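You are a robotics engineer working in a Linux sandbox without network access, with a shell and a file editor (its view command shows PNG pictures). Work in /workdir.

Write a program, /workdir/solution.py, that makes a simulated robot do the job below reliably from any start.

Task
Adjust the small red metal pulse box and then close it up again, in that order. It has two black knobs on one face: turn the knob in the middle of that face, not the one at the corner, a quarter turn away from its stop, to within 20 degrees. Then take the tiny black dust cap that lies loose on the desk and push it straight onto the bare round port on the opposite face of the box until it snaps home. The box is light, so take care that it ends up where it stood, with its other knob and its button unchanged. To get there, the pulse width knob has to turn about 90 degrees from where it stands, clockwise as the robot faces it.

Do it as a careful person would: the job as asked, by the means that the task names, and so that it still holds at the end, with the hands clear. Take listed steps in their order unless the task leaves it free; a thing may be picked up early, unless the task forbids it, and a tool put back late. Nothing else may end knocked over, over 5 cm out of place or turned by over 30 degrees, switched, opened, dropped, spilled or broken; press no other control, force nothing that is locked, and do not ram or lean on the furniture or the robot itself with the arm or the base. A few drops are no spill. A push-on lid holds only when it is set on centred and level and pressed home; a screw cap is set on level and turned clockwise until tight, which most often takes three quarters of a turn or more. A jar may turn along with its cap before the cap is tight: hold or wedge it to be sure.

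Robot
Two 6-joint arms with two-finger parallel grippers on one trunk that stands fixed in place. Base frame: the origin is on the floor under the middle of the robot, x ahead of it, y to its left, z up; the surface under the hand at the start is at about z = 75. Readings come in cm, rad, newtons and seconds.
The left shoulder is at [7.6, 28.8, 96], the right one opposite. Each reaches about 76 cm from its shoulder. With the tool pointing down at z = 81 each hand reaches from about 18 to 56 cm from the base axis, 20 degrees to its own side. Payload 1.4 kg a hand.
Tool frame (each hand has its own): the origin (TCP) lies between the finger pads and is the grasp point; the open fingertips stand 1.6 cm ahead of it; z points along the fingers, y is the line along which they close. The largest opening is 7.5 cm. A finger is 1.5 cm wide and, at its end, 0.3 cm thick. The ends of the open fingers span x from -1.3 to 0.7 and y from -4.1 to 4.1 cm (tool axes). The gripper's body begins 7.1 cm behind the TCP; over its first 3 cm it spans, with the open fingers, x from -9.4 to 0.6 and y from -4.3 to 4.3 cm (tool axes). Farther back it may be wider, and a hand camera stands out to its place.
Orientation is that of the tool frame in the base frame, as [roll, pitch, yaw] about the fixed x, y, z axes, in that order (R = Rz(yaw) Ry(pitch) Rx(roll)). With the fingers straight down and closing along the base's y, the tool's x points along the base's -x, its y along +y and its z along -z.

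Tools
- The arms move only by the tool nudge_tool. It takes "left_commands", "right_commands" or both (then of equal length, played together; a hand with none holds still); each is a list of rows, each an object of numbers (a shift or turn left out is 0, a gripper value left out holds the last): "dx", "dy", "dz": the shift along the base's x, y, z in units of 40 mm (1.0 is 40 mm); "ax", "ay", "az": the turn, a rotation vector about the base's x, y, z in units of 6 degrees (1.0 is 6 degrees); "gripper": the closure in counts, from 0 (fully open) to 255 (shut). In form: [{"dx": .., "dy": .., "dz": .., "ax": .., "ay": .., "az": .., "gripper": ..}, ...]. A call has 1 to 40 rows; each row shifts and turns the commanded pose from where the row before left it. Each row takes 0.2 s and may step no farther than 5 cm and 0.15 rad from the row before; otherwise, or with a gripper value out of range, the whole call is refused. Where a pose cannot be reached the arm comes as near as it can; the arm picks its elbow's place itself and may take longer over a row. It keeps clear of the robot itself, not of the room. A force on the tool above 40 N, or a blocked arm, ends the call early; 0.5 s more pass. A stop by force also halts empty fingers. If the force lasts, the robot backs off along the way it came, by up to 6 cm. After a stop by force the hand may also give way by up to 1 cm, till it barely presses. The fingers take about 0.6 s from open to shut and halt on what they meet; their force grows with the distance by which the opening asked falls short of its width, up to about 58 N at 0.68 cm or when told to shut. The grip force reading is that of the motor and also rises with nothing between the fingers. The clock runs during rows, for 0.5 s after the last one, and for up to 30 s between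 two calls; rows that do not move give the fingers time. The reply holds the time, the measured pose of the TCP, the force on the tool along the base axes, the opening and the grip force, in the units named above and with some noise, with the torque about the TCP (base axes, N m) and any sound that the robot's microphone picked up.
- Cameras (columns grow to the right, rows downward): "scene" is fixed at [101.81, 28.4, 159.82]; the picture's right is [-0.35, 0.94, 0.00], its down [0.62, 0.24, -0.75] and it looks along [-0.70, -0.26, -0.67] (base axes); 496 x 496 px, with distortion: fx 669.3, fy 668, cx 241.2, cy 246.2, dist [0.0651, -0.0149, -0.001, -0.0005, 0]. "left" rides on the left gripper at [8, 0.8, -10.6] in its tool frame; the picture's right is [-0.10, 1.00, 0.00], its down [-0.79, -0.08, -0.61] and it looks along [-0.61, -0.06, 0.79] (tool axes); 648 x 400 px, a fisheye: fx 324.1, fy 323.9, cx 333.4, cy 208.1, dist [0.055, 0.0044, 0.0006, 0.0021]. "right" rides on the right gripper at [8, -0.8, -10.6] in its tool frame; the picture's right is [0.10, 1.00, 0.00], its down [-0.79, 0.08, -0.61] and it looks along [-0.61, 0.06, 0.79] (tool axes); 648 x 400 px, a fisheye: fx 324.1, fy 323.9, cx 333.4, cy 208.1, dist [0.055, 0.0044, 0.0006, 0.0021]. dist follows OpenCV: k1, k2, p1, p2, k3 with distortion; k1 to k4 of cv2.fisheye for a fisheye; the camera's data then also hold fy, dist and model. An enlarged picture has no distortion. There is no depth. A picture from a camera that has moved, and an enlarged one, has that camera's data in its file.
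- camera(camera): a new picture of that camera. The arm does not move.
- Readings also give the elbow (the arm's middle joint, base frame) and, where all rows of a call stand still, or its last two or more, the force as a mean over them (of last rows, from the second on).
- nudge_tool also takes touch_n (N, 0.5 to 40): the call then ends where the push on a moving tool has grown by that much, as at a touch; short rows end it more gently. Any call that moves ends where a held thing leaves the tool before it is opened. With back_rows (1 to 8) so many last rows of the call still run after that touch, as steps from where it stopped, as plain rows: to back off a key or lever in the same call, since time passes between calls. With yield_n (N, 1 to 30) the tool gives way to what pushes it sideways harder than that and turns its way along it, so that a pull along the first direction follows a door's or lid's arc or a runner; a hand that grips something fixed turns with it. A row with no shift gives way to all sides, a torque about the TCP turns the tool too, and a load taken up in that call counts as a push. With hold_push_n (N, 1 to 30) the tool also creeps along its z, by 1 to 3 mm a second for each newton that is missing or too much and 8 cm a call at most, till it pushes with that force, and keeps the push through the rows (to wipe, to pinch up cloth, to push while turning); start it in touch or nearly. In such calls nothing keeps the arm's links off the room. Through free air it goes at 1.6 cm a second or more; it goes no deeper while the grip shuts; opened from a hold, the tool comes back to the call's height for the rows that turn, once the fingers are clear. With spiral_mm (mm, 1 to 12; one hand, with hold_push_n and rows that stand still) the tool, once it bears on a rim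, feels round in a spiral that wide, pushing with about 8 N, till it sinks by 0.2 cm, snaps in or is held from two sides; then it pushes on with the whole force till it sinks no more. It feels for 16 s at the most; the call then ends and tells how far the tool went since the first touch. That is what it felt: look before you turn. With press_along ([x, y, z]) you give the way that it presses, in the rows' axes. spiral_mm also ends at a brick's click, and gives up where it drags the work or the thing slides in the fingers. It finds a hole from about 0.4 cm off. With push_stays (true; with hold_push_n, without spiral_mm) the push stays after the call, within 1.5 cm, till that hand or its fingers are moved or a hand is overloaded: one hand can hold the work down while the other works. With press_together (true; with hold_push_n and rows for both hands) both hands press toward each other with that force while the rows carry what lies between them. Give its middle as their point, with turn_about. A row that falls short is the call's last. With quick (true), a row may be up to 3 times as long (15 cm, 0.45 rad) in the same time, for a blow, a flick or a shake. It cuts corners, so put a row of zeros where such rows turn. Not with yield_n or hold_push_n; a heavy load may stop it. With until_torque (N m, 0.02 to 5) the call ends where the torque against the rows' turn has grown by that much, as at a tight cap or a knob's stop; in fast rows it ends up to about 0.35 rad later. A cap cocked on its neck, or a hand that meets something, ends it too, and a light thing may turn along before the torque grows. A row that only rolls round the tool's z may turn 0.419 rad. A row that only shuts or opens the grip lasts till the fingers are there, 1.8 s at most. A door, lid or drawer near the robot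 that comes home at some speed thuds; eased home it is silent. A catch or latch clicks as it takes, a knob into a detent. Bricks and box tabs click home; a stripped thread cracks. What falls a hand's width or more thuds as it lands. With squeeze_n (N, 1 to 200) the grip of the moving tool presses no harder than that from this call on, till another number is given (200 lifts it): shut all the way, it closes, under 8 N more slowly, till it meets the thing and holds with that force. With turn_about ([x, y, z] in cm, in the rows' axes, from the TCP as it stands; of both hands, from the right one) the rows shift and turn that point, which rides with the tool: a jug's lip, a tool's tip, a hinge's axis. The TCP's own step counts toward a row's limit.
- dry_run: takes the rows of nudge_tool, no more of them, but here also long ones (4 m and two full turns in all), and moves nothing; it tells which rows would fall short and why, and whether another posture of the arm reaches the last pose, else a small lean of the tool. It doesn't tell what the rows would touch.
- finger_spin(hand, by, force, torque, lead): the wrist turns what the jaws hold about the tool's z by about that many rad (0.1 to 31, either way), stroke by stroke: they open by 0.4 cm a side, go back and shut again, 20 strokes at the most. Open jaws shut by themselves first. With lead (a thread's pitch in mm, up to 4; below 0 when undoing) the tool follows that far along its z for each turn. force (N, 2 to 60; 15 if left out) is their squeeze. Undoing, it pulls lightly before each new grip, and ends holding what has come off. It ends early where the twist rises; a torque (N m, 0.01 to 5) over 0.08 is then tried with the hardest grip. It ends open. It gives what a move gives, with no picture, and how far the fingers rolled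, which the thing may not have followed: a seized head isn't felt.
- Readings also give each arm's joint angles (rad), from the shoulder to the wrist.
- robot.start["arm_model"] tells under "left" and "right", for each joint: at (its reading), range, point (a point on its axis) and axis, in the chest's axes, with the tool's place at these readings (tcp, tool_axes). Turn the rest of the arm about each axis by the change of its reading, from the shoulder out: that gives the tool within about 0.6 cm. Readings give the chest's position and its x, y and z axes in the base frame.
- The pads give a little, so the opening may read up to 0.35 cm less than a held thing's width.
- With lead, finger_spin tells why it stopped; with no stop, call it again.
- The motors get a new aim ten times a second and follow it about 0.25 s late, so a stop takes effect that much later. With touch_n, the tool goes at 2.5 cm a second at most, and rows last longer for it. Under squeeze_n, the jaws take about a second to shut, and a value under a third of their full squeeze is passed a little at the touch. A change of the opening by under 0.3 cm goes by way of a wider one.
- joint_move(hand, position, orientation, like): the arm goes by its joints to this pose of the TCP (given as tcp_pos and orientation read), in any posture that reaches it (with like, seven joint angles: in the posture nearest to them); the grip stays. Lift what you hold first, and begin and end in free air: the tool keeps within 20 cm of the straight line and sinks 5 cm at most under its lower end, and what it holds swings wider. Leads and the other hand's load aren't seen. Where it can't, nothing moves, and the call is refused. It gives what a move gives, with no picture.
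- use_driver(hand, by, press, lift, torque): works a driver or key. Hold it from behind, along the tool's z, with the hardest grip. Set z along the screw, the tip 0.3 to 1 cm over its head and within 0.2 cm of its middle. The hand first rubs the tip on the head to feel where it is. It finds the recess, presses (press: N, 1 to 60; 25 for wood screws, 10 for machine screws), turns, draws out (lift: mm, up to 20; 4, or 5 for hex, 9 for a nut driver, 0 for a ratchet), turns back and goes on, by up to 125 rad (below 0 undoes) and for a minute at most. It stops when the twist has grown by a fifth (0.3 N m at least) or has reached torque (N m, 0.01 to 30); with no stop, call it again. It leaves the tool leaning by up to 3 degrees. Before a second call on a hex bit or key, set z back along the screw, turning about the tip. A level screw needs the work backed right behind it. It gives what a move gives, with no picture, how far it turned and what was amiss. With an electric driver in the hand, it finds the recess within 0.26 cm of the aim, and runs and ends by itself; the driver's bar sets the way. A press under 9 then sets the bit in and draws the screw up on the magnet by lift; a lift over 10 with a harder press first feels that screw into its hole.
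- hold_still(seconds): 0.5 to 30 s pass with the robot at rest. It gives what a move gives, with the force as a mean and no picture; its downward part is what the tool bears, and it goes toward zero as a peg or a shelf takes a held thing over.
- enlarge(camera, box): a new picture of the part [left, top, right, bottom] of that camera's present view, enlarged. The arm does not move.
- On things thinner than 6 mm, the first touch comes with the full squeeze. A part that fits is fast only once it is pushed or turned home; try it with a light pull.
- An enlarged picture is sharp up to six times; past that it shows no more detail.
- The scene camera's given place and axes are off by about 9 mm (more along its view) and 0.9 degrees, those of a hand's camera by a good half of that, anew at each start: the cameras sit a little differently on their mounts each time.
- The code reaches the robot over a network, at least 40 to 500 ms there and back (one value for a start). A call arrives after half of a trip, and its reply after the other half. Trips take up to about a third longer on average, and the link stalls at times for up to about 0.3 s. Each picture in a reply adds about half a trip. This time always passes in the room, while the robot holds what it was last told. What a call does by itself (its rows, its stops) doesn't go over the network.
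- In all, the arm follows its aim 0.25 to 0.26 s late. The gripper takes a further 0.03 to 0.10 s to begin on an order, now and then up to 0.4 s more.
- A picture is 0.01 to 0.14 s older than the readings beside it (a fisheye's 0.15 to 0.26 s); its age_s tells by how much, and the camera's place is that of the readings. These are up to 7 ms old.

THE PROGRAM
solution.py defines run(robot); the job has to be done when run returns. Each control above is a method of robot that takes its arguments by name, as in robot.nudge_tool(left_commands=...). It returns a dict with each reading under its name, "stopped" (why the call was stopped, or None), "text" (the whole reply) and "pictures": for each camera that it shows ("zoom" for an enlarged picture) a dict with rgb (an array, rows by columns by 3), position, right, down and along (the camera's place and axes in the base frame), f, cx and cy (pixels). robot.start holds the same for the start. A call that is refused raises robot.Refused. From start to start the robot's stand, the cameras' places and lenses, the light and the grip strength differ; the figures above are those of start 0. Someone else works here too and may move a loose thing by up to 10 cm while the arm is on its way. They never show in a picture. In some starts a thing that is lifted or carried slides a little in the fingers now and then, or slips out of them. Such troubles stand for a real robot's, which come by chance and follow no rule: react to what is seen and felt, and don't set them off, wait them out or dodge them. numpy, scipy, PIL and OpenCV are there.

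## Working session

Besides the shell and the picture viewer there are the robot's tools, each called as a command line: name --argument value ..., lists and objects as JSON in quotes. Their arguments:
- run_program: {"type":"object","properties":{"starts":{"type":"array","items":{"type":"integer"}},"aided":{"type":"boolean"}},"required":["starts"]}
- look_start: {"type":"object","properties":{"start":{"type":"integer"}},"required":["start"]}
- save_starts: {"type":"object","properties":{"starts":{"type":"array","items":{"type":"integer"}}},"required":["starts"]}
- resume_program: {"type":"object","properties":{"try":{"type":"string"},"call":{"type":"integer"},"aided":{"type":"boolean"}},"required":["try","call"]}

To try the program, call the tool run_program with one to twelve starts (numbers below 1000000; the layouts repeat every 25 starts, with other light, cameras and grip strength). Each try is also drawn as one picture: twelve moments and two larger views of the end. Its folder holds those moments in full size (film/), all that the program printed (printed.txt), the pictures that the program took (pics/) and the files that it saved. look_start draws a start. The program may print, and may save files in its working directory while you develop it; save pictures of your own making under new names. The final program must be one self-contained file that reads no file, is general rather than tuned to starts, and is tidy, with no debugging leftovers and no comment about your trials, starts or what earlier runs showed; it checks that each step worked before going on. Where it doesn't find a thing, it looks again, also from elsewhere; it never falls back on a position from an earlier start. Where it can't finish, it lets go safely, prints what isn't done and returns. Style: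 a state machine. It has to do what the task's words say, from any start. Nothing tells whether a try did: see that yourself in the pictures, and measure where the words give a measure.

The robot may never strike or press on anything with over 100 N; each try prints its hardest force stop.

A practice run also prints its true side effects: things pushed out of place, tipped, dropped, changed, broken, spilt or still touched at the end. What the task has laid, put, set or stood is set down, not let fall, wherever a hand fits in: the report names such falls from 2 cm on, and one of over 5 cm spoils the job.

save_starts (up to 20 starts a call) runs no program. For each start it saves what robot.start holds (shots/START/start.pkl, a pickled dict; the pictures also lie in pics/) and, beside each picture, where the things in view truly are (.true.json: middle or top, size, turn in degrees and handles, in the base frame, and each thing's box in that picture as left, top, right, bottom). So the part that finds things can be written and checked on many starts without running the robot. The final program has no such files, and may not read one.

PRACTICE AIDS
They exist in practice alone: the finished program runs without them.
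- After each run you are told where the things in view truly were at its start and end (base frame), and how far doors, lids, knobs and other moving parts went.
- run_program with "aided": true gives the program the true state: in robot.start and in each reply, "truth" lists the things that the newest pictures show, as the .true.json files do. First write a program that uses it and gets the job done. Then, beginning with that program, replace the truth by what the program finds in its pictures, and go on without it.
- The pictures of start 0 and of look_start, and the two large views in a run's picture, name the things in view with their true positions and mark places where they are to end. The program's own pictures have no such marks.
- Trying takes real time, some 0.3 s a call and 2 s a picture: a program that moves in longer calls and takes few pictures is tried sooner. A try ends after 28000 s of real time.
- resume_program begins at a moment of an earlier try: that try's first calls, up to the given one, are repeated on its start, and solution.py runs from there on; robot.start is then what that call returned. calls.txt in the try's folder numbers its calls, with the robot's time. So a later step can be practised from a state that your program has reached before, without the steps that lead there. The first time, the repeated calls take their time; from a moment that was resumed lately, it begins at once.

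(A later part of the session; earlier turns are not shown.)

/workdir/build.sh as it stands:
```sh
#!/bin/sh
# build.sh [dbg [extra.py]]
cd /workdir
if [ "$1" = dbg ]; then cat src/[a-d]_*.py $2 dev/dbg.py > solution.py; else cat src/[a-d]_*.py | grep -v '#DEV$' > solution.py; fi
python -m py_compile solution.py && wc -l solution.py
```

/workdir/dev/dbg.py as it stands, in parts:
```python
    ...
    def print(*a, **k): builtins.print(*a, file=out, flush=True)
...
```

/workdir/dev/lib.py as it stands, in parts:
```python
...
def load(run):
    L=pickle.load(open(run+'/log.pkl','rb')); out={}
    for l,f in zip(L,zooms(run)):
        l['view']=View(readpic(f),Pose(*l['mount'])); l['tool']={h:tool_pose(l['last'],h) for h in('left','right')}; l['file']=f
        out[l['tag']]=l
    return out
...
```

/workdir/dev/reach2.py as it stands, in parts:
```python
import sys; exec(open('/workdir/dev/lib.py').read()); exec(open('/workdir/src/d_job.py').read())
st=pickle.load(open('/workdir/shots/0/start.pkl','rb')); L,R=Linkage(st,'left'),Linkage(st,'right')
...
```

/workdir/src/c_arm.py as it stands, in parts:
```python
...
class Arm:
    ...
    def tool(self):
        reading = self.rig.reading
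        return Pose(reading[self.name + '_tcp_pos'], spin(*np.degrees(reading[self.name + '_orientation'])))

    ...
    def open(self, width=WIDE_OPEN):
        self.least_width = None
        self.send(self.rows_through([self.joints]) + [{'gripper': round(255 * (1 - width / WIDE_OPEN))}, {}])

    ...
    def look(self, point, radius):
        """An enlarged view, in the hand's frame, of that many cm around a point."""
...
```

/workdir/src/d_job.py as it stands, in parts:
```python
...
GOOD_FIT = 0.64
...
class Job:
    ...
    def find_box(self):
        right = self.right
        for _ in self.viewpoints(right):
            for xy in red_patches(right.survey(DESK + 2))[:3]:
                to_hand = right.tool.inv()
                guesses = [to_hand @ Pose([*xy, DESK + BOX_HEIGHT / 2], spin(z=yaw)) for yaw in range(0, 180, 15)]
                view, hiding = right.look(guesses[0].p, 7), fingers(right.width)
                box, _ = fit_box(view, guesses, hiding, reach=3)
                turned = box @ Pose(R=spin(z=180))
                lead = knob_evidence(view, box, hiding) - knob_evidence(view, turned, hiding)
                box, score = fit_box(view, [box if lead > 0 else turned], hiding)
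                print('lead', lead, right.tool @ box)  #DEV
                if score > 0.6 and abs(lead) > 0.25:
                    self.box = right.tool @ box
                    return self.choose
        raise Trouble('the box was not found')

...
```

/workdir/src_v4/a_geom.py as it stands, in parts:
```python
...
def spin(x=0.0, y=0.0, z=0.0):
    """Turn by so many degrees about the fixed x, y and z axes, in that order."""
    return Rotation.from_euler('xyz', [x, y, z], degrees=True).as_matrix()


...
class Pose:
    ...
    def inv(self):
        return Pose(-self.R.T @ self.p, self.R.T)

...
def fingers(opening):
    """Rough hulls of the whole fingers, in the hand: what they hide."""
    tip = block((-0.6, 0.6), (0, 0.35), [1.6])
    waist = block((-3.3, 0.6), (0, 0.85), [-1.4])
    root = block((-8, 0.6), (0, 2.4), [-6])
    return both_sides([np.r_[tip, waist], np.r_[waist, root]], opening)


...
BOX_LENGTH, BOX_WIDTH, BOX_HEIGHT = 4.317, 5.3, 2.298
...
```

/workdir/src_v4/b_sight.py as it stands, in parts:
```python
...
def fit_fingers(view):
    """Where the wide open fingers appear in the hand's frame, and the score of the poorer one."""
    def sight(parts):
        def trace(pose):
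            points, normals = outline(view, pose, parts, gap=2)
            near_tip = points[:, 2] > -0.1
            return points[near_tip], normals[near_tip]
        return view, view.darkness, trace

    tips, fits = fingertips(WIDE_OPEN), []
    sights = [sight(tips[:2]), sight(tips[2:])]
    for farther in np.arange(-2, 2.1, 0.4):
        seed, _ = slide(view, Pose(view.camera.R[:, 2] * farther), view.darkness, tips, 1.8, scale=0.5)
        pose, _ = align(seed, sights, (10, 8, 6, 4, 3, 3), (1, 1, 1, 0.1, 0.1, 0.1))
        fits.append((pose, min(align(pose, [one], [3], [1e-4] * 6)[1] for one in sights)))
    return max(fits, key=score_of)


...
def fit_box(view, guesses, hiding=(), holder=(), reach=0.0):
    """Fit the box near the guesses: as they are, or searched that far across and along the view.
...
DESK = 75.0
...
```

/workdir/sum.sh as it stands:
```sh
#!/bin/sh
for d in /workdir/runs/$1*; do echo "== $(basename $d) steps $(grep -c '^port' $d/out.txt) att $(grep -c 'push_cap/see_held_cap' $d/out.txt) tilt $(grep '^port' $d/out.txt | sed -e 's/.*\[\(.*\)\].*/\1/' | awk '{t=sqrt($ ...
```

```bash
cd /workdir && python - <<'E'
p='src/d_job.py'; s=open(p).read()
a=s.index("                to_hand = right.tool.inv()\n"); b=s.index("                turned = box @")
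s=s[:a]+'''                guess = right.tool.inv() @ Pose([*xy, DESK + BOX_HEIGHT / 2])
                view, hiding = right.look(guess.p, 7), fingers(right.width)
                headings = [[guess @ Pose(R=spin(z=yaw + more)) for more in (-15, 0, 15)] for yaw in (0, 45, 90, 135)]
                box, _ = max((fit_box(view, guesses, hiding, reach=3) for guesses in headings), key=score_of)
'''+s[b:]
s=s.replace("if score > 0.6 and abs(lead) > 0.25:","if score > GOOD_FIT and abs(lead) > 0.25:")
open(p,'w').write(s)
E
python - <<'E'
import glob,pickle,numpy as np
from scipy.spatial.transform import Rotation
O=[]
for f in glob.glob('/workdir/runs/0[12]*/log.pkl'):
    try: L=pickle.load(open(f,'rb'))
    except Exception: continue
    seen={}
    for l in L:
        if not isinstance(l,dict) or 'fits' not in l: continue
        for k,p,R,s in l['fits']:
            if k=='fin' and s>0.7: seen[l['h']]=p@l['mount'][1]
    for h,v in seen.items(): O.append((f.split('start')[1].split('/')[0],h,v))
D={(a,b):v for a,b,v in O}; V=np.array(list(D.values()))
print(len(V),V.mean(0).round(2),V.std(0).round(2),np.abs(V).max(0).round(2),np.sort(np.abs(V[:,2]))[-6:].round(2))
E
```

```text
78 [-0.01  0.02 -0.09] [0.35 0.34 0.68] [1.15 0.78 1.85] [1.18 1.27 1.38 1.46 1.69 1.85]
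```

```bash
cd /workdir && sed -i 's/for farther in np.arange(-2, 2.1, 0.4):/for farther in np.arange(-2.8, 2.9, 0.4):/' src/b_sight.py && grep -n "for farther" src/b_sight.py && cat > dev/margins.py <<'E'
import glob,pickle,sys,numpy as np,collections
S=collections.defaultdict(list); F=collections.Counter()
for pre in sys.argv[1:]:
  for f in sorted(glob.glob(f'/workdir/runs/{pre}*/log.pkl')):
    for l in pickle.load(open(f,'rb')):
        for kind in('box','cap','fin'):
            sc=[x[3] for x in l['fits'] if x[0]==kind]
            if sc:
                w=[x for x in l['where'] if x not in('run','see_box','see_cap','choose')]
                key=(kind,l['h'],'/'.join(w[-2:])); S[key].append((round(max(sc),2),f.split('/')[-2].replace('start',''),l['tag']))
                if kind=='box' and len(sc)>1: F[key]+=1
for k,v in sorted(S.items()):
    v.sort(); print(*k,'n',len(v),'2nd',F[k],'med',v[len(v)//2][0],' '.join(f'{a}@{b}:{c}' for a,b,c in v[:4]))
E
python dev/margins.py 020 021 024; ./build.sh dbg
```

```text
156:    for farther in np.arange(-2.8, 2.9, 0.4):
box left come_to_box/see_presented_box n 44 2nd 13 med 1.0 0.99@024_26:111 0.99@024_28:22 1.0@020_11:21 1.0@020_11:95
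box left line_up/see_presented_box n 123 2nd 0 med 0.92 0.77@024_30:24 0.77@024_30:48 0.78@024_25:97 0.8@021_21:23
box left push_cap/see_presented_box n 424 2nd 1 med 0.93 0.75@020_7:132 0.75@021_21:110 0.75@024_32:96 0.75@024_32:98
box left turn_knob/see_presented_box n 132 2nd 0 med 0.91 0.77@024_23:43 0.78@021_21:27 0.8@021_21:25 0.8@024_25:40
box right check_grip/see_held_box n 93 2nd 0 med 0.92 0.82@021_7:18 0.85@020_7:33 0.85@020_7:101 0.85@024_23:123
box right find_box n 28 2nd 28 med 0.85 0.74@024_25:2 0.78@024_28:2 0.78@024_31:2 0.81@024_33:2
box right inspect/see_standing_box n 22 2nd 0 med 0.82 0.78@024_23:172 0.79@021_17:152 0.8@020_7:384 0.8@021_20:173
box right put_box/see_held_box n 45 2nd 2 med 0.89 0.79@024_23:165 0.82@020_7:377 0.83@021_7:54 0.84@024_33:130
box right put_box/see_standing_box n 45 2nd 0 med 0.91 0.79@024_23:169 0.83@024_33:134 0.85@020_7:381 0.86@024_26:77
box right take_box/see_standing_box n 164 2nd 13 med 0.9 0.82@024_23:86 0.82@024_24:6 0.82@024_32:6 0.83@021_17:90
cap left find_cap n 22 2nd 0 med 0.99 0.95@024_28:67 0.97@024_25:67 0.97@024_31:64 0.98@020_7:80
cap left push_cap/see_held_cap n 27 2nd 0 med 0.85 0.75@024_25:95 0.77@024_32:90 0.78@021_21:90 0.79@020_15:137
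cap left take_cap/see_held_cap n 22 2nd 0 med 0.85 0.73@021_21:72 0.76@024_25:77 0.79@024_30:75 0.79@024_32:72
cap left take_cap/track_cap n 119 2nd 0 med 0.99 0.96@021_17:77 0.96@024_24:64 0.96@024_25:74 0.96@024_28:74
cap right inspect/see_standing_box n 22 2nd 0 med 0.7 0.56@020_7:384 0.65@024_26:152 0.65@024_33:137 0.66@020_15:183
fin left present_knobs/calibrate n 28 2nd 0 med 0.89 0.48@020_15:16 0.5@024_33:16 0.52@021_15:16 0.55@020_15:14
fin right take_box/calibrate n 22 2nd 0 med 0.9 0.74@021_20:6 0.8@024_27:6 0.8@024_29:6 0.84@024_30:6
1166 solution.py
```

run_program --starts '[104,111,113,115,116,117,118,119,120,121,122,123]' --aided true

```text
start 104: the program ran to its end; ended at 240 s after 132 calls; force stops 0; side effects: none; picture: runs/028_start104/film.png
truly, at the start (base frame, cm): pulse width knob middle [35.8, -13.0, 76.2], turned to 0.0 degrees (shut 0.0, open 270.0); pulse box fibre port middle [41.3, -14.8, 76.2], turned 90.0 degrees; red pulse box middle [38.5, -13.1, 76.1], turned 0.0 degrees; pulse rate knob middle [35.9, -11.4, 76.2], turned to 0.0 degrees (shut 0.0, open 270.0); pulse box power button middle [41.0, -13.5, 76.2], slid to -0.0 (shut 0.0, open 0.2); gate transformer board middle [37.9, -5.7, 76.4], turned -5.0 degrees; green plug middle [44.0, 0.9, 75.3], turned -143.0 degrees; transformer wire middle [42.6, -3.5, 75.3]; transformer wire middle [42.8, -3.6, 75.3]; driver dust cap middle [46.0, -3.8, 75.8], turned -89.0 degrees; driver board middle [49.5, -4.0, 76.0], turned 1.0 degrees; pulse box dust cap middle [52.0, 5.0, 75.5], turned 180.0 degrees; 4A gate lead plug middle [54.8, -4.7, 75.3], turned 160.0 degrees; white phono tail middle [59.4, -12.6, 75.5]; audio jack plug middle [57.9, -8.5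, 76.0], turned -5.0 degrees; yellow-ringed fibre plug middle [62.4, -17.4, 75.8], turned 96.0 degrees
truly, at the end (base frame, cm): pulse width knob middle [35.9, -13.0, 76.2], turned to 91.0 degrees (shut 0.0, open 270.0); pulse box fibre port middle [41.4, -14.7, 76.2], turned 89.0 degrees; pulse box power button middle [41.1, -13.5, 76.2], slid to -0.0 (shut 0.0, open 0.2); red pulse box middle [38.6, -13.0, 76.1], turned -1.0 degrees; pulse box dust cap middle [41.8, -14.7, 76.2], turned -91.0 degrees; pulse rate knob middle [35.9, -11.3, 76.2], turned to 0.0 degrees (shut 0.0, open 270.0); gate transformer board middle [37.9, -5.7, 76.4], turned -5.0 degrees; transformer wire middle [42.8, -3.6, 75.3]; transformer wire middle [42.6, -3.5, 75.3]; driver dust cap middle [46.0, -3.8, 75.8], turned -89.0 degrees; driver board middle [49.5, -4.0, 76.0], turned 1.0 degrees; green plug middle [44.0, 0.9, 75.3], turned -143.0 degrees; 3A gate lead plug middle [55.3, -6.0, 75.3], turned 137.0 degrees; 4A gate lead plug middle [54.8, -4.7, 75.3], turned 160.0 degrees; 1A gate lead plug middle [57.1, -8.0, 75.3], turned 155.0 degrees; audio jack plug middle [57.9, -8.5, 76.0], turned -5.0 degrees
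truly, parts that move: pulse width knob turns from 0 (shut) to 270 (open) degrees: 0 at the start, 0 to 91 on the way, 91 at the end; pulse rate knob turns from 0 (shut) to 270 (open) degrees: 0 at the start, 0 to 0 on the way, 0 at the end; pulse box power button slides from 0 (shut) to 2 (open) mm: -0 at the start, -0 to -0 on the way, -0 at the end; phase switch slides from 0 (shut) to 2 (open) mm: 0 at the start, 0 to 0 on the way, 0 at the end

start 111: the program ran to its end; ended at 319 s after 159 calls; force stops 0; side effects: none; picture: runs/028_start111/film.png
truly, at the start (base frame, cm): pulse width knob middle [35.8, -8.0, 76.2], turned to 0.0 degrees (shut 0.0, open 270.0); pulse box fibre port middle [41.3, -9.8, 76.2], turned 90.0 degrees; red pulse box middle [38.5, -8.1, 76.1], turned 0.0 degrees; pulse box power button middle [41.0, -8.5, 76.2], slid to -0.0 (shut 0.0, open 0.2); pulse rate knob middle [35.9, -6.4, 76.2], turned to 0.0 degrees (shut 0.0, open 270.0); gate transformer board middle [37.9, -0.7, 76.4], turned -5.0 degrees; transformer wire middle [42.8, 1.4, 75.3]; transformer wire middle [42.6, 1.5, 75.3]; driver dust cap middle [46.0, 1.2, 75.8], turned -89.0 degrees; driver board middle [49.5, 1.0, 76.0], turned 1.0 degrees; audio jack plug middle [57.9, -3.5, 76.0], turned -5.0 degrees; 3A gate lead plug middle [55.3, -1.0, 75.3], turned 137.0 degrees; yellow-ringed fibre plug middle [62.4, -12.4, 75.8], turned 96.0 degrees; green plug middle [44.0, 5.9, 75.3], turned -143.0 degrees; 4A gate lead plug middle [54.8, 0.3, 75.3], turned 160.0 degrees; black audio lead middle [61.5, -8.4, 75.2]
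truly, at the end (base frame, cm): pulse width knob middle [35.5, -8.1, 76.2], turned to 90.5 degrees (shut 0.0, open 270.0); pulse box fibre port middle [41.0, -9.8, 76.2], turned 89.0 degrees; pulse box power button middle [40.7, -8.6, 76.2], slid to -0.0 (shut 0.0, open 0.2); pulse box dust cap middle [41.4, -9.8, 76.2], turned -91.0 degrees; red pulse box middle [38.2, -8.1, 76.1], turned -1.0 degrees; pulse rate knob middle [35.6, -6.4, 76.2], turned to 0.0 degrees (shut 0.0, open 270.0); gate transformer board middle [37.9, -0.7, 76.4], turned -5.0 degrees; transformer wire middle [42.8, 1.4, 75.3]; transformer wire middle [42.6, 1.5, 75.3]; driver dust cap middle [46.0, 1.2, 75.8], turned -89.0 degrees; driver board middle [49.5, 1.0, 76.0], turned 1.0 degrees; green plug middle [44.0, 5.9, 75.3], turned -143.0 degrees; 3A gate lead plug middle [55.3, -1.0, 75.3], turned 137.0 degrees; 4A gate lead plug middle [54.8, 0.3, 75.3], turned 160.0 degrees; 1A gate lead plug middle [57.1, -3.0, 75.3], turned 155.0 degrees; audio jack plug middle [57.9, -3.5, 76.0], turned -5.0 degrees
truly, parts that move: pulse width knob turns from 0 (shut) to 270 (open) degrees: 0 at the start, 0 to 90.5 on the way, 90.5 at the end; pulse box power button slides from 0 (shut) to 2 (open) mm: -0 at the start, -0 to -0 on the way, -0 at the end; pulse rate knob turns from 0 (shut) to 270 (open) degrees: 0 at the start, 0 to 0 on the way, 0 at the end; phase switch slides from 0 (shut) to 2 (open) mm: 0 at the start, 0 to 0 on the way, 0 at the end

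start 113: the program ran to its end; ended at 244 s after 132 calls; force stops 0; side effects: none; picture: runs/028_start113/film.png
truly, at the start (base frame, cm): pulse width knob middle [35.8, -13.0, 76.2], turned to 0.0 degrees (shut 0.0, open 270.0); pulse box fibre port middle [41.3, -14.8, 76.2], turned 90.0 degrees; gate transformer board middle [37.9, -5.7, 76.4], turned -5.0 degrees; pulse rate knob middle [35.9, -11.4, 76.2], turned to 0.0 degrees (shut 0.0, open 270.0); red pulse box middle [38.5, -13.1, 76.1], turned 0.0 degrees; green plug middle [44.0, 0.9, 75.3], turned -143.0 degrees; transformer wire middle [42.6, -3.5, 75.3]; transformer wire middle [42.8, -3.6, 75.3]; driver dust cap middle [46.0, -3.8, 75.8], turned -89.0 degrees; driver board middle [49.5, -4.0, 76.0], turned 1.0 degrees; pulse box dust cap middle [52.0, 5.0, 75.5], turned 180.0 degrees; 4A gate lead plug middle [54.8, -4.7, 75.3], turned 160.0 degrees; 3A gate lead plug middle [55.3, -6.0, 75.3], turned 137.0 degrees; 2A gate lead plug middle [57.3, -6.3, 75.3], turned -38.0 degrees; 1A gate lead plug middle [57.1, -8.0, 75.3], turned 155.0 degrees; black twist tie middle [58.5, -13.1, 75.5]
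truly, at the end (base frame, cm): pulse width knob middle [35.8, -13.0, 76.2], turned to 90.9 degrees (shut 0.0, open 270.0); pulse box fibre port middle [41.3, -14.7, 76.2], turned 89.0 degrees; pulse box power button middle [41.0, -13.4, 76.2], slid to -0.0 (shut 0.0, open 0.2); red pulse box middle [38.5, -13.0, 76.1], turned -1.0 degrees; pulse box dust cap middle [41.7, -14.7, 76.2], turned -91.0 degrees; pulse rate knob middle [35.9, -11.3, 76.2], turned to 0.0 degrees (shut 0.0, open 270.0); gate transformer board middle [37.9, -5.7, 76.4], turned -5.0 degrees; transformer wire middle [42.8, -3.6, 75.3]; transformer wire middle [42.6, -3.5, 75.3]; driver dust cap middle [46.0, -3.8, 75.8], turned -89.0 degrees; driver board middle [49.5, -4.0, 76.0], turned 1.0 degrees; green plug middle [44.0, 0.9, 75.3], turned -143.0 degrees; 3A gate lead plug middle [55.3, -6.0, 75.3], turned 137.0 degrees; 4A gate lead plug middle [54.8, -4.7, 75.3], turned 160.0 degrees; 1A gate lead plug middle [57.1, -8.0, 75.3], turned 155.0 degrees; audio jack plug middle [57.9, -8.5, 76.0], turned -5.0 degrees
truly, parts that move: pulse width knob turns from 0 (shut) to 270 (open) degrees: 0 at the start, 0 to 90.9 on the way, 90.9 at the end; pulse rate knob turns from 0 (shut) to 270 (open) degrees: 0 at the start, 0 to 0 on the way, 0 at the end; pulse box power button slides from 0 (shut) to 2 (open) mm: -0 at the start, -0 to -0 on the way, -0 at the end; phase switch slides from 0 (shut) to 2 (open) mm: 0 at the start, 0 to 0 on the way, 0 at the end

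start 115: the program ran to its end; ended at 282 s after 143 calls; force stops 0; side effects: none; picture: runs/028_start115/film.png
truly, at the start (base frame, cm): pulse width knob middle [35.8, -13.0, 76.2], turned to 0.0 degrees (shut 0.0, open 270.0); pulse box fibre port middle [41.3, -14.8, 76.2], turned 90.0 degrees; red pulse box middle [38.5, -13.1, 76.1], turned 0.0 degrees; pulse box power button middle [41.0, -13.5, 76.2], slid to -0.0 (shut 0.0, open 0.2); pulse rate knob middle [35.9, -11.4, 76.2], turned to 0.0 degrees (shut 0.0, open 270.0); gate transformer board middle [37.9, -5.7, 76.4], turned -5.0 degrees; transformer wire middle [42.8, -3.6, 75.3]; transformer wire middle [42.6, -3.5, 75.3]; green plug middle [44.0, 0.9, 75.3], turned -143.0 degrees; driver dust cap middle [46.0, -3.8, 75.8], turned -89.0 degrees; driver board middle [49.5, -4.0, 76.0], turned 1.0 degrees; audio jack plug middle [57.9, -8.5, 76.0], turned -5.0 degrees; pulse box dust cap middle [52.0, 5.0, 75.5], turned 180.0 degrees; yellow-ringed fibre plug middle [62.4, -17.4, 75.8], turned 96.0 degrees; black audio lead middle [61.5, -13.4, 75.2]; white phono plug middle [59.5, -8.5, 75.9], turned -26.0 degrees
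truly, at the end (base frame, cm): pulse width knob middle [35.5, -13.2, 76.2], turned to 90.6 degrees (shut 0.0, open 270.0); pulse box fibre port middle [41.0, -14.9, 76.2], turned 89.0 degrees; pulse box power button middle [40.7, -13.6, 76.2], slid to -0.0 (shut 0.0, open 0.2); red pulse box middle [38.2, -13.2, 76.1], turned -1.0 degrees; pulse box dust cap middle [41.4, -14.9, 76.2], turned -91.0 degrees; pulse rate knob middle [35.5, -11.5, 76.2], turned to 0.0 degrees (shut 0.0, open 270.0); gate transformer board middle [37.9, -5.7, 76.4], turned -5.0 degrees; transformer wire middle [42.8, -3.6, 75.3]; transformer wire middle [42.6, -3.5, 75.3]; driver dust cap middle [46.0, -3.8, 75.8], turned -89.0 degrees; driver board middle [49.5, -4.0, 76.0], turned 1.0 degrees; green plug middle [44.0, 0.9, 75.3], turned -143.0 degrees; 3A gate lead plug middle [55.3, -6.0, 75.3], turned 137.0 degrees; 4A gate lead plug middle [54.8, -4.7, 75.3], turned 160.0 degrees; 1A gate lead plug middle [57.1, -8.0, 75.3], turned 155.0 degrees; audio jack plug middle [57.9, -8.5, 76.0], turned -5.0 degrees
truly, parts that move: pulse width knob turns from 0 (shut) to 270 (open) degrees: 0 at the start, 0 to 90.6 on the way, 90.6 at the end; pulse box power button slides from 0 (shut) to 2 (open) mm: -0 at the start, -0 to -0 on the way, -0 at the end; pulse rate knob turns from 0 (shut) to 270 (open) degrees: 0 at the start, 0 to 0 on the way, 0 at the end

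start 116: the program ran to its end; ended at 267 s after 133 calls; force stops 0; side effects: none; picture: runs/028_start116/film.png
truly, at the start (base frame, cm): pulse width knob middle [35.8, -8.0, 76.2], turned to 0.0 degrees (shut 0.0, open 270.0); pulse box fibre port middle [41.3, -9.8, 76.2], turned 90.0 degrees; pulse rate knob middle [35.9, -6.4, 76.2], turned to 0.0 degrees (shut 0.0, open 270.0); red pulse box middle [38.5, -8.1, 76.1], turned 0.0 degrees; gate transformer board middle [37.9, -0.7, 76.4], turned -5.0 degrees; green plug middle [44.0, 5.9, 75.3], turned -143.0 degrees; transformer wire middle [42.6, 1.5, 75.3]; transformer wire middle [42.8, 1.4, 75.3]; driver dust cap middle [46.0, 1.2, 75.8], turned -89.0 degrees; pulse box dust cap middle [52.0, 10.0, 75.5], turned 180.0 degrees; driver board middle [49.5, 1.0, 76.0], turned 1.0 degrees; 3A gate lead plug middle [55.3, -1.0, 75.3], turned 137.0 degrees; 4A gate lead plug middle [54.8, 0.3, 75.3], turned 160.0 degrees; audio jack plug middle [57.9, -3.5, 76.0], turned -5.0 degrees; 1A gate lead plug middle [57.1, -3.0, 75.3], turned 155.0 degrees; white phono tail middle [59.4, -7.6, 75.5]
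truly, at the end (base frame, cm): pulse width knob middle [35.4, -8.3, 76.2], turned to 89.3 degrees (shut 0.0, open 270.0); pulse box fibre port middle [40.9, -10.0, 76.2], turned 90.0 degrees; pulse box power button middle [40.6, -8.7, 76.2], slid to -0.0 (shut 0.0, open 0.2); red pulse box middle [38.1, -8.3, 76.1], turned 0.0 degrees; pulse box dust cap middle [41.3, -10.0, 76.2], turned -90.0 degrees; pulse rate knob middle [35.4, -6.6, 76.2], turned to 0.0 degrees (shut 0.0, open 270.0); gate transformer board middle [37.9, -0.7, 76.4], turned -5.0 degrees; transformer wire middle [42.8, 1.4, 75.3]; transformer wire middle [42.6, 1.5, 75.3]; driver dust cap middle [46.0, 1.2, 75.8], turned -89.0 degrees; driver board middle [49.5, 1.0, 76.0], turned 1.0 degrees; green plug middle [44.0, 5.9, 75.3], turned -143.0 degrees; 3A gate lead plug middle [55.3, -1.0, 75.3], turned 137.0 degrees; 4A gate lead plug middle [54.8, 0.3, 75.3], turned 160.0 degrees; 1A gate lead plug middle [57.1, -3.0, 75.3], turned 155.0 degrees; audio jack plug middle [57.9, -3.5, 76.0], turned -5.0 degrees
truly, parts that move: pulse width knob turns from 0 (shut) to 270 (open) degrees: 0 at the start, 0 to 89.3 on the way, 89.3 at the end; pulse rate knob turns from 0 (shut) to 270 (open) degrees: 0 at the start, 0 to 0 on the way, 0 at the end; pulse box power button slides from 0 (shut) to 2 (open) mm: -0 at the start, -0 to -0 on the way, -0 at the end

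start 117: the program ran to its end; ended at 267 s after 137 calls; force stops 0; side effects: none; picture: runs/028_start117/film.png
truly, at the start (base frame, cm): pulse width knob middle [35.8, -8.0, 76.2], turned to 0.0 degrees (shut 0.0, open 270.0); pulse box fibre port middle [41.3, -9.8, 76.2], turned 90.0 degrees; red pulse box middle [38.5, -8.1, 76.1], turned 0.0 degrees; pulse box power button middle [41.0, -8.5, 76.2], slid to -0.0 (shut 0.0, open 0.2); pulse rate knob middle [35.9, -6.4, 76.2], turned to 0.0 degrees (shut 0.0, open 270.0); gate transformer board middle [37.9, -0.7, 76.4], turned -5.0 degrees; green plug middle [44.0, 5.9, 75.3], turned -143.0 degrees; transformer wire middle [42.6, 1.5, 75.3]; transformer wire middle [42.8, 1.4, 75.3]; driver dust cap middle [46.0, 1.2, 75.8], turned -89.0 degrees; driver board middle [49.5, 1.0, 76.0], turned 1.0 degrees; pulse box dust cap middle [52.0, 10.0, 75.5], turned 180.0 degrees; audio jack plug middle [57.9, -3.5, 76.0], turned -5.0 degrees; 3A gate lead plug middle [55.3, -1.0, 75.3], turned 137.0 degrees; 4A gate lead plug middle [54.8, 0.3, 75.3], turned 160.0 degrees; white phono plug middle [59.5, -3.5, 75.9], turned -26.0 degrees
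truly, at the end (base frame, cm): pulse width knob middle [35.4, -8.2, 76.2], turned to 89.3 degrees (shut 0.0, open 270.0); pulse box fibre port middle [40.9, -9.9, 76.2], turned 89.0 degrees; pulse box power button middle [40.6, -8.7, 76.2], slid to -0.0 (shut 0.0, open 0.2); pulse box dust cap middle [41.3, -9.9, 76.2], turned -91.0 degrees; red pulse box middle [38.1, -8.2, 76.1], turned -1.0 degrees; pulse rate knob middle [35.4, -6.6, 76.2], turned to 0.0 degrees (shut 0.0, open 270.0); gate transformer board middle [37.9, -0.7, 76.4], turned -5.0 degrees; transformer wire middle [42.8, 1.4, 75.3]; transformer wire middle [42.6, 1.5, 75.3]; driver dust cap middle [46.0, 1.2, 75.8], turned -89.0 degrees; driver board middle [49.5, 1.0, 76.0], turned 1.0 degrees; green plug middle [44.0, 5.9, 75.3], turned -143.0 degrees; 3A gate lead plug middle [55.3, -1.0, 75.3], turned 137.0 degrees; 4A gate lead plug middle [54.8, 0.3, 75.3], turned 160.0 degrees; 1A gate lead plug middle [57.1, -3.0, 75.3], turned 155.0 degrees; audio jack plug middle [57.9, -3.5, 76.0], turned -5.0 degrees
truly, parts that move: pulse width knob turns from 0 (shut) to 270 (open) degrees: 0 at the start, 0 to 89.3 on the way, 89.3 at the end; pulse box power button slides from 0 (shut) to 2 (open) mm: -0 at the start, -0 to -0 on the way, -0 at the end; pulse rate knob turns from 0 (shut) to 270 (open) degrees: 0 at the start, 0 to 0 on the way, 0 at the end; phase switch slides from 0 (shut) to 2 (open) mm: 0 at the start, 0 to 0 on the way, 0 at the end

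start 118: the program ran to its end; ended at 266 s after 150 calls; force stops 0; side effects: none; picture: runs/028_start118/film.png
truly, at the start (base frame, cm): pulse width knob middle [35.8, -8.0, 76.2], turned to 0.0 degrees (shut 0.0, open 270.0); pulse box fibre port middle [41.3, -9.8, 76.2], turned 90.0 degrees; red pulse box middle [38.5, -8.1, 76.1], turned 0.0 degrees; pulse box power button middle [41.0, -8.5, 76.2], slid to -0.0 (shut 0.0, open 0.2); pulse rate knob middle [35.9, -6.4, 76.2], turned to 0.0 degrees (shut 0.0, open 270.0); gate transformer board middle [37.9, -0.7, 76.4], turned -5.0 degrees; green plug middle [44.0, 5.9, 75.3], turned -143.0 degrees; transformer wire middle [42.6, 1.5, 75.3]; transformer wire middle [42.8, 1.4, 75.3]; driver dust cap middle [46.0, 1.2, 75.8], turned -89.0 degrees; pulse box dust cap middle [52.0, 10.0, 75.5], turned 180.0 degrees; driver board middle [49.5, 1.0, 76.0], turned 1.0 degrees; white phono tail middle [59.4, -7.6, 75.5]; red phono tail middle [59.6, -7.4, 75.5]; yellow-ringed fibre plug middle [62.4, -12.4, 75.8], turned 96.0 degrees; black audio lead middle [61.5, -8.4, 75.2]
truly, at the end (base frame, cm): pulse width knob middle [35.7, -8.0, 76.2], turned to 89.7 degrees (shut 0.0, open 270.0); pulse box fibre port middle [41.2, -9.7, 76.2], turned 90.0 degrees; pulse box power button middle [40.9, -8.5, 76.2], slid to -0.0 (shut 0.0, open 0.2); pulse box dust cap middle [41.6, -9.7, 76.2], turned -90.0 degrees; red pulse box middle [38.4, -8.1, 76.1], turned 0.0 degrees; pulse rate knob middle [35.7, -6.4, 76.2], turned to 0.0 degrees (shut 0.0, open 270.0); gate transformer board middle [37.9, -0.7, 76.4], turned -5.0 degrees; transformer wire middle [42.8, 1.4, 75.3]; transformer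 wire middle [42.6, 1.5, 75.3]; driver dust cap middle [46.0, 1.2, 75.8], turned -89.0 degrees; driver board middle [49.5, 1.0, 76.0], turned 1.0 degrees; green plug middle [44.0, 5.9, 75.3], turned -143.0 degrees; 3A gate lead plug middle [55.3, -1.0, 75.3], turned 137.0 degrees; 4A gate lead plug middle [54.8, 0.3, 75.3], turned 160.0 degrees; 1A gate lead plug middle [57.1, -3.0, 75.3], turned 155.0 degrees; audio jack plug middle [57.9, -3.5, 76.0], turned -5.0 degrees
truly, parts that move: pulse width knob turns from 0 (shut) to 270 (open) degrees: 0 at the start, 0 to 89.7 on the way, 89.7 at the end; pulse box power button slides from 0 (shut) to 2 (open) mm: -0 at the start, -0 to -0 on the way, -0 at the end; pulse rate knob turns from 0 (shut) to 270 (open) degrees: 0 at the start, 0 to 0 on the way, 0 at the end

start 119: the program ran to its end; ended at 297 s after 134 calls; force stops 0; side effects: none; picture: runs/028_start119/film.png
truly, at the start (base frame, cm): pulse width knob middle [35.8, -8.0, 76.2], turned to 0.0 degrees (shut 0.0, open 270.0); pulse box fibre port middle [41.3, -9.8, 76.2], turned 90.0 degrees; green plug middle [44.0, 5.9, 75.3], turned -143.0 degrees; red pulse box middle [38.5, -8.1, 76.1], turned 0.0 degrees; pulse box power button middle [41.0, -8.5, 76.2], slid to -0.0 (shut 0.0, open 0.2); transformer wire middle [42.6, 1.5, 75.3]; pulse rate knob middle [35.9, -6.4, 76.2], turned to 0.0 degrees (shut 0.0, open 270.0); transformer wire middle [42.8, 1.4, 75.3]; gate transformer board middle [37.9, -0.7, 76.4], turned -5.0 degrees; pulse box dust cap middle [52.0, 10.0, 75.5], turned 180.0 degrees; driver dust cap middle [46.0, 1.2, 75.8], turned -89.0 degrees; driver board middle [49.5, 1.0, 76.0], turned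 1.0 degrees; 4A gate lead plug middle [54.8, 0.3, 75.3], turned 160.0 degrees; yellow-ringed fibre plug middle [62.4, -12.4, 75.8], turned 96.0 degrees; number 4 gate lead middle [64.0, 2.7, 75.2]; black audio lead middle [61.5, -8.4, 75.2]
truly, at the end (base frame, cm): pulse width knob middle [35.8, -8.0, 76.2], turned to 90.2 degrees (shut 0.0, open 270.0); pulse box fibre port middle [41.3, -9.7, 76.2], turned 89.0 degrees; pulse box power button middle [41.0, -8.4, 76.2], slid to -0.0 (shut 0.0, open 0.2); red pulse box middle [38.5, -8.0, 76.1], turned -1.0 degrees; pulse box dust cap middle [41.7, -9.7, 76.2], turned -91.0 degrees; pulse rate knob middle [35.9, -6.4, 76.2], turned to 0.0 degrees (shut 0.0, open 270.0); gate transformer board middle [37.9, -0.7, 76.4], turned -5.0 degrees; transformer wire middle [42.8, 1.4, 75.3]; transformer wire middle [42.6, 1.5, 75.3]; driver dust cap middle [46.0, 1.2, 75.8], turned -89.0 degrees; driver board middle [49.5, 1.0, 76.0], turned 1.0 degrees; green plug middle [44.0, 5.9, 75.3], turned -143.0 degrees; 3A gate lead plug middle [55.3, -1.0, 75.3], turned 137.0 degrees; 4A gate lead plug middle [54.8, 0.3, 75.3], turned 160.0 degrees; 1A gate lead plug middle [57.1, -3.0, 75.3], turned 155.0 degrees; audio jack plug middle [57.9, -3.5, 76.0], turned -5.0 degrees
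truly, parts that move: pulse width knob turns from 0 (shut) to 270 (open) degrees: 0 at the start, 0 to 90.2 on the way, 90.2 at the end; pulse box power button slides from 0 (shut) to 2 (open) mm: -0 at the start, -0 to -0 on the way, -0 at the end; pulse rate knob turns from 0 (shut) to 270 (open) degrees: 0 at the start, 0 to 0 on the way, 0 at the end

start 120: the program ran to its end; ended at 294 s after 139 calls; force stops 0; side effects: none; picture: runs/028_start120/film.png
truly, at the start (base frame, cm): pulse width knob middle [35.8, -8.0, 76.2], turned to 0.0 degrees (shut 0.0, open 270.0); pulse box fibre port middle [41.3, -9.8, 76.2], turned 90.0 degrees; red pulse box middle [38.5, -8.1, 76.1], turned 0.0 degrees; pulse box power button middle [41.0, -8.5, 76.2], slid to -0.0 (shut 0.0, open 0.2); pulse rate knob middle [35.9, -6.4, 76.2], turned to 0.0 degrees (shut 0.0, open 270.0); gate transformer board middle [37.9, -0.7, 76.4], turned -5.0 degrees; transformer wire middle [42.8, 1.4, 75.3]; transformer wire middle [42.6, 1.5, 75.3]; driver dust cap middle [46.0, 1.2, 75.8], turned -89.0 degrees; driver board middle [49.5, 1.0, 76.0], turned 1.0 degrees; green plug middle [44.0, 5.9, 75.3], turned -143.0 degrees; 3A gate lead plug middle [55.3, -1.0, 75.3], turned 137.0 degrees; audio jack plug middle [57.9, -3.5, 76.0], turned -5.0 degrees; 4A gate lead plug middle [54.8, 0.3, 75.3], turned 160.0 degrees; white phono tail middle [59.4, -7.6, 75.5]; 1A gate lead plug middle [57.1, -3.0, 75.3], turned 155.0 degrees
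truly, at the end (base frame, cm): pulse width knob middle [36.0, -7.7, 76.2], turned to 91.5 degrees (shut 0.0, open 270.0); pulse box fibre port middle [41.5, -9.4, 76.2], turned 90.0 degrees; pulse box power button middle [41.2, -8.2, 76.2], slid to -0.0 (shut 0.0, open 0.2); red pulse box middle [38.7, -7.7, 76.1], turned 0.0 degrees; pulse box dust cap middle [41.9, -9.4, 76.2], turned -90.0 degrees; pulse rate knob middle [36.0, -6.1, 76.2], turned to 0.0 degrees (shut 0.0, open 270.0); gate transformer board middle [37.9, -0.7, 76.4], turned -5.0 degrees; transformer wire middle [42.8, 1.4, 75.3]; transformer wire middle [42.6, 1.5, 75.3]; driver dust cap middle [46.0, 1.2, 75.8], turned -89.0 degrees; driver board middle [49.5, 1.0, 76.0], turned 1.0 degrees; green plug middle [44.0, 5.9, 75.3], turned -143.0 degrees; 3A gate lead plug middle [55.3, -1.0, 75.3], turned 137.0 degrees; 4A gate lead plug middle [54.8, 0.3, 75.3], turned 160.0 degrees; 1A gate lead plug middle [57.1, -3.0, 75.3], turned 155.0 degrees; audio jack plug middle [57.9, -3.5, 76.0], turned -5.0 degrees
truly, parts that move: pulse width knob turns from 0 (shut) to 270 (open) degrees: 0 at the start, 0 to 91.5 on the way, 91.5 at the end; pulse box power button slides from 0 (shut) to 2 (open) mm: -0 at the start, -0 to -0 on the way, -0 at the end; pulse rate knob turns from 0 (shut) to 270 (open) degrees: 0 at the start, 0 to 0 on the way, 0 at the end; phase switch slides from 0 (shut) to 2 (open) mm: 0 at the start, 0 to 0 on the way, 0 at the end

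start 121: the program ran to its end; ended at 294 s after 157 calls; force stops 0; side effects: none; picture: runs/028_start121/film.png
truly, at the start (base frame, cm): pulse width knob middle [35.8, -8.0, 76.2], turned to 0.0 degrees (shut 0.0, open 270.0); pulse box fibre port middle [41.3, -9.8, 76.2], turned 90.0 degrees; green plug middle [44.0, 5.9, 75.3], turned -143.0 degrees; transformer wire middle [42.6, 1.5, 75.3]; transformer wire middle [42.8, 1.4, 75.3]; gate transformer board middle [37.9, -0.7, 76.4], turned -5.0 degrees; pulse box dust cap middle [52.0, 10.0, 75.5], turned 180.0 degrees; driver dust cap middle [46.0, 1.2, 75.8], turned -89.0 degrees; pulse rate knob middle [35.9, -6.4, 76.2], turned to 0.0 degrees (shut 0.0, open 270.0); red pulse box middle [38.5, -8.1, 76.1], turned 0.0 degrees; driver board middle [49.5, 1.0, 76.0], turned 1.0 degrees; pulse box power button middle [41.0, -8.5, 76.2], slid to -0.0 (shut 0.0, open 0.2); 4A gate lead plug middle [54.8, 0.3, 75.3], turned 160.0 degrees; 3A gate lead plug middle [55.3, -1.0, 75.3], turned 137.0 degrees; audio jack plug middle [57.9, -3.5, 76.0], turned -5.0 degrees; white phono plug middle [59.5, -3.5, 75.9], turned -26.0 degrees
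truly, at the end (base frame, cm): pulse width knob middle [35.8, -8.2, 76.2], turned to 90.5 degrees (shut 0.0, open 270.0); pulse box fibre port middle [41.3, -9.9, 76.2], turned 89.0 degrees; pulse box power button middle [41.0, -8.7, 76.2], slid to -0.0 (shut 0.0, open 0.2); red pulse box middle [38.5, -8.2, 76.1], turned -1.0 degrees; pulse box dust cap middle [41.7, -9.9, 76.2], turned -91.0 degrees; pulse rate knob middle [35.8, -6.5, 76.2], turned to 0.0 degrees (shut 0.0, open 270.0); gate transformer board middle [37.9, -0.7, 76.4], turned -5.0 degrees; transformer wire middle [42.8, 1.4, 75.3]; transformer wire middle [42.6, 1.5, 75.3]; driver dust cap middle [46.0, 1.2, 75.8], turned -89.0 degrees; driver board middle [49.5, 1.0, 76.0], turned 1.0 degrees; green plug middle [44.0, 5.9, 75.3], turned -143.0 degrees; 3A gate lead plug middle [55.3, -1.0, 75.3], turned 137.0 degrees; 4A gate lead plug middle [54.8, 0.3, 75.3], turned 160.0 degrees; 1A gate lead plug middle [57.1, -3.0, 75.3], turned 155.0 degrees; audio jack plug middle [57.9, -3.5, 76.0], turned -5.0 degrees
truly, parts that move: pulse width knob turns from 0 (shut) to 270 (open) degrees: 0 at the start, 0 to 90.5 on the way, 90.5 at the end; pulse rate knob turns from 0 (shut) to 270 (open) degrees: 0 at the start, 0 to 0 on the way, 0 at the end; pulse box power button slides from 0 (shut) to 2 (open) mm: -0 at the start, -0 to -0 on the way, -0 at the end; phase switch slides from 0 (shut) to 2 (open) mm: 0 at the start, 0 to 0 on the way, 0 at the end

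start 122: the program ran to its end; ended at 340 s after 169 calls; force stops 0; side effects: none; picture: runs/028_start122/film.png
truly, at the start (base frame, cm): pulse width knob middle [35.8, -8.0, 76.2], turned to 0.0 degrees (shut 0.0, open 270.0); pulse box fibre port middle [41.3, -9.8, 76.2], turned 90.0 degrees; red pulse box middle [38.5, -8.1, 76.1], turned 0.0 degrees; pulse rate knob middle [35.9, -6.4, 76.2], turned to 0.0 degrees (shut 0.0, open 270.0); gate transformer board middle [37.9, -0.7, 76.4], turned -5.0 degrees; green plug middle [44.0, 5.9, 75.3], turned -143.0 degrees; transformer wire middle [42.6, 1.5, 75.3]; transformer wire middle [42.8, 1.4, 75.3]; driver dust cap middle [46.0, 1.2, 75.8], turned -89.0 degrees; driver board middle [49.5, 1.0, 76.0], turned 1.0 degrees; pulse box dust cap middle [52.0, 10.0, 75.5], turned 180.0 degrees; white phono tail middle [59.4, -7.6, 75.5]; yellow-ringed fibre plug's bayonet sleeve middle [61.2, -12.6, 75.9], turned to 0.0 degrees (shut 90.0, open 0.0); 4A gate lead plug middle [54.8, 0.3, 75.3], turned 160.0 degrees; 3A gate lead plug middle [55.3, -1.0, 75.3], turned 137.0 degrees; red phono tail middle [59.6, -7.4, 75.5]
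truly, at the end (base frame, cm): pulse width knob middle [35.6, -8.0, 76.2], turned to 89.6 degrees (shut 0.0, open 270.0); pulse box fibre port middle [41.1, -9.7, 76.2], turned 90.0 degrees; pulse box power button middle [40.8, -8.4, 76.2], slid to -0.0 (shut 0.0, open 0.2); pulse box dust cap middle [41.5, -9.7, 76.2], turned -90.0 degrees; red pulse box middle [38.3, -8.0, 76.1], turned 0.0 degrees; pulse rate knob middle [35.6, -6.4, 76.2], turned to 0.0 degrees (shut 0.0, open 270.0); gate transformer board middle [37.9, -0.7, 76.4], turned -5.0 degrees; transformer wire middle [42.8, 1.4, 75.3]; transformer wire middle [42.6, 1.5, 75.3]; driver dust cap middle [46.0, 1.2, 75.8], turned -89.0 degrees; driver board middle [49.5, 1.0, 76.0], turned 1.0 degrees; green plug middle [44.0, 5.9, 75.3], turned -143.0 degrees; 3A gate lead plug middle [55.3, -1.0, 75.3], turned 137.0 degrees; 4A gate lead plug middle [54.8, 0.3, 75.3], turned 160.0 degrees; 1A gate lead plug middle [57.1, -3.0, 75.3], turned 155.0 degrees; audio jack plug middle [57.9, -3.5, 76.0], turned -5.0 degrees
truly, parts that move: pulse width knob turns from 0 (shut) to 270 (open) degrees: 0 at the start, 0 to 89.6 on the way, 89.6 at the end; pulse rate knob turns from 0 (shut) to 270 (open) degrees: 0 at the start, 0 to 0 on the way, 0 at the end; yellow-ringed fibre plug's bayonet sleeve turns from 90 (shut) to 0 (open) degrees: 0 at the start, 0 to 0 on the way, 0 at the end; pulse box power button slides from 0 (shut) to 2 (open) mm: -0 at the start, -0 to -0 on the way, -0 at the end

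start 123: the program ran to its end; ended at 251 s after 139 calls; force stops 0; side effects: none; picture: runs/028_start123/film.png
truly, at the start (base frame, cm): pulse width knob middle [35.8, -8.0, 76.2], turned to 0.0 degrees (shut 0.0, open 270.0); pulse box fibre port middle [41.3, -9.8, 76.2], turned 90.0 degrees; red pulse box middle [38.5, -8.1, 76.1], turned 0.0 degrees; pulse box power button middle [41.0, -8.5, 76.2], slid to -0.0 (shut 0.0, open 0.2); pulse rate knob middle [35.9, -6.4, 76.2], turned to 0.0 degrees (shut 0.0, open 270.0); gate transformer board middle [37.9, -0.7, 76.4], turned -5.0 degrees; transformer wire middle [42.6, 1.5, 75.3]; transformer wire middle [42.8, 1.4, 75.3]; green plug middle [44.0, 5.9, 75.3], turned -143.0 degrees; driver dust cap middle [46.0, 1.2, 75.8], turned -89.0 degrees; driver board middle [49.5, 1.0, 76.0], turned 1.0 degrees; white phono tail middle [59.4, -7.6, 75.5]; 3A gate lead plug middle [55.3, -1.0, 75.3], turned 137.0 degrees; audio jack plug middle [57.9, -3.5, 76.0], turned -5.0 degrees; 4A gate lead plug middle [54.8, 0.3, 75.3], turned 160.0 degrees; yellow-ringed fibre plug middle [62.4, -12.4, 75.8], turned 96.0 degrees
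truly, at the end (base frame, cm): pulse width knob middle [35.7, -8.0, 76.2], turned to 91.5 degrees (shut 0.0, open 270.0); pulse box fibre port middle [41.2, -9.7, 76.2], turned 90.0 degrees; pulse box power button middle [40.9, -8.4, 76.2], slid to -0.0 (shut 0.0, open 0.2); pulse box dust cap middle [41.6, -9.7, 76.2], turned -90.0 degrees; red pulse box middle [38.4, -8.0, 76.1], turned 0.0 degrees; pulse rate knob middle [35.8, -6.4, 76.2], turned to 0.0 degrees (shut 0.0, open 270.0); gate transformer board middle [37.9, -0.7, 76.4], turned -5.0 degrees; transformer wire middle [42.8, 1.4, 75.3]; transformer wire middle [42.6, 1.5, 75.3]; driver dust cap middle [46.0, 1.2, 75.8], turned -89.0 degrees; driver board middle [49.5, 1.0, 76.0], turned 1.0 degrees; green plug middle [44.0, 5.9, 75.3], turned -143.0 degrees; 3A gate lead plug middle [55.3, -1.0, 75.3], turned 137.0 degrees; 4A gate lead plug middle [54.8, 0.3, 75.3], turned 160.0 degrees; 1A gate lead plug middle [57.1, -3.0, 75.3], turned 155.0 degrees; audio jack plug middle [57.9, -3.5, 76.0], turned -5.0 degrees
truly, parts that move: pulse width knob turns from 0 (shut) to 270 (open) degrees: 0 at the start, 0 to 91.5 on the way, 91.5 at the end; pulse box power button slides from 0 (shut) to 2 (open) mm: -0 at the start, -0 to -0 on the way, -0 at the end; pulse rate knob turns from 0 (shut) to 270 (open) degrees: 0 at the start, 0 to 0 on the way, 0 at the end; phase switch slides from 0 (shut) to 2 (open) mm: 0 at the start, 0 to 0 on the way, 0 at the end
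```

```bash
cd /workdir && ./sum.sh 028 && python dev/margins.py 028 && grep -h "^lead" runs/028_*/out.txt | cut -c1-90 | awk '{printf "%.2f ", $2}'; echo; grep -h "^inspect" runs/028_*/out.txt | awk '{printf "%.2f ", $2}'
```

```text
== 028_start104 steps 13 att 1 tilt 2.1 shove 0.05 knob 6 cap 2 | inspect 0.78;DONE;
== 028_start111 steps 11 att 1 tilt 1.1 shove 0.07 knob 8 cap 5 | the box slid down in the fingers.;inspect 0.61;DONE;
== 028_start113 steps 8 att 1 tilt 0.5 shove 0.03 knob 6 cap 6 | inspect 0.71;DONE;
== 028_start115 steps 15 att 1 tilt 0.9 shove 0.13 knob 8 cap 3 | inspect 0.73;DONE;
== 028_start116 steps 9 att 1 tilt 0.9 shove 0.06 knob 9 cap 3 | inspect 0.71;DONE;
== 028_start117 steps 12 att 1 tilt 1.0 shove 0.13 knob 6 cap 3 | inspect 0.73;DONE;
== 028_start118 steps 14 att 1 tilt 0.9 shove 0.09 knob 8 cap 5 | inspect 0.69;DONE;
== 028_start119 steps 13 att 1 tilt 1.1 shove 0.17 knob 6 cap 3 | inspect 0.68;DONE;
== 028_start120 steps 11 att 1 tilt 2.1 shove 0.11 knob 8 cap 4 | inspect 0.66;DONE;
== 028_start121 steps 9 att 1 tilt 2.2 shove 0.05 knob 10 cap 2 | the right hand lost what it held.;inspect 0.69;DONE;
== 028_start122 steps 13 att 1 tilt 1.6 shove 0.09 knob 8 cap 2 | 2 the right hand lost what it held.;inspect 0.70;DONE;
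== 028_start123 steps 14 att 1 tilt 1.0 shove 0.11 knob 6 cap 4 | inspect 0.69;DONE;
box left come_to_box/see_presented_box n 24 2nd 9 med 1.0 0.99@028_113:25 0.99@028_113:96 0.99@028_117:27 0.99@028_117:93
box left line_up/see_presented_box n 64 2nd 0 med 0.93 0.82@028_120:27 0.83@028_122:51 0.84@028_120:41 0.85@028_104:26
box left push_cap/see_presented_box n 142 2nd 0 med 0.95 0.84@028_122:117 0.85@028_122:113 0.87@028_113:103 0.88@028_118:111
box left turn_knob/see_presented_box n 65 2nd 0 med 0.91 0.82@028_120:43 0.85@028_111:66 0.85@028_120:45 0.85@028_123:39
box right check_grip/see_held_box n 51 2nd 1 med 0.91 0.79@028_113:92 0.83@028_119:82 0.84@028_119:19 0.86@028_123:87
box right find_box n 18 2nd 18 med 0.85 0.15@028_122:150 0.17@028_113:9 0.7@028_121:32 0.73@028_122:151
box right inspect/see_standing_box n 12 2nd 0 med 0.81 0.77@028_119:133 0.78@028_117:136 0.78@028_121:156 0.79@028_122:168
box right put_box/see_held_box n 25 2nd 1 med 0.89 0.82@028_119:126 0.83@028_121:148 0.85@028_113:124 0.85@028_119:51
box right put_box/see_standing_box n 25 2nd 0 med 0.9 0.84@028_119:55 0.86@028_121:86 0.87@028_119:130 0.88@028_111:28
box right take_box/see_standing_box n 89 2nd 4 med 0.89 0.81@028_121:105 0.82@028_119:12 0.82@028_119:75 0.83@028_117:78
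cap left find_cap n 14 2nd 0 med 0.98 0.4@028_121:91 0.44@028_121:92 0.91@028_121:93 0.95@028_116:68
cap left push_cap/see_held_cap n 12 2nd 0 med 0.84 0.74@028_113:99 0.77@028_118:105 0.82@028_117:96 0.82@028_120:100
cap left take_cap/see_held_cap n 12 2nd 0 med 0.85 0.8@028_118:87 0.82@028_113:81 0.82@028_117:76 0.83@028_104:71
cap left take_cap/track_cap n 54 2nd 0 med 0.98 0.89@028_116:71 0.91@028_113:76 0.91@028_113:78 0.93@028_113:74
cap right inspect/see_standing_box n 12 2nd 0 med 0.7 0.62@028_111:158 0.67@028_120:138 0.68@028_119:133 0.69@028_118:149
fin left calibrate n 12 2nd 0 med 0.9 0.79@028_117:3 0.82@028_119:3 0.83@028_120:3 0.83@028_122:3
fin right calibrate n 12 2nd 0 med 0.88 0.76@028_123:6 0.77@028_117:7 0.77@028_119:7 0.82@028_111:7
0.99 1.00 0.32 0.98 0.98 0.99 0.99 1.00 1.00 1.00 0.99 -0.23 -0.89 1.00 0.89 0.00 0.72 0.99 
0.79 0.62 0.72 0.73 0.71 0.73 0.69 0.68 0.67 0.69 0.70 0.69 
```

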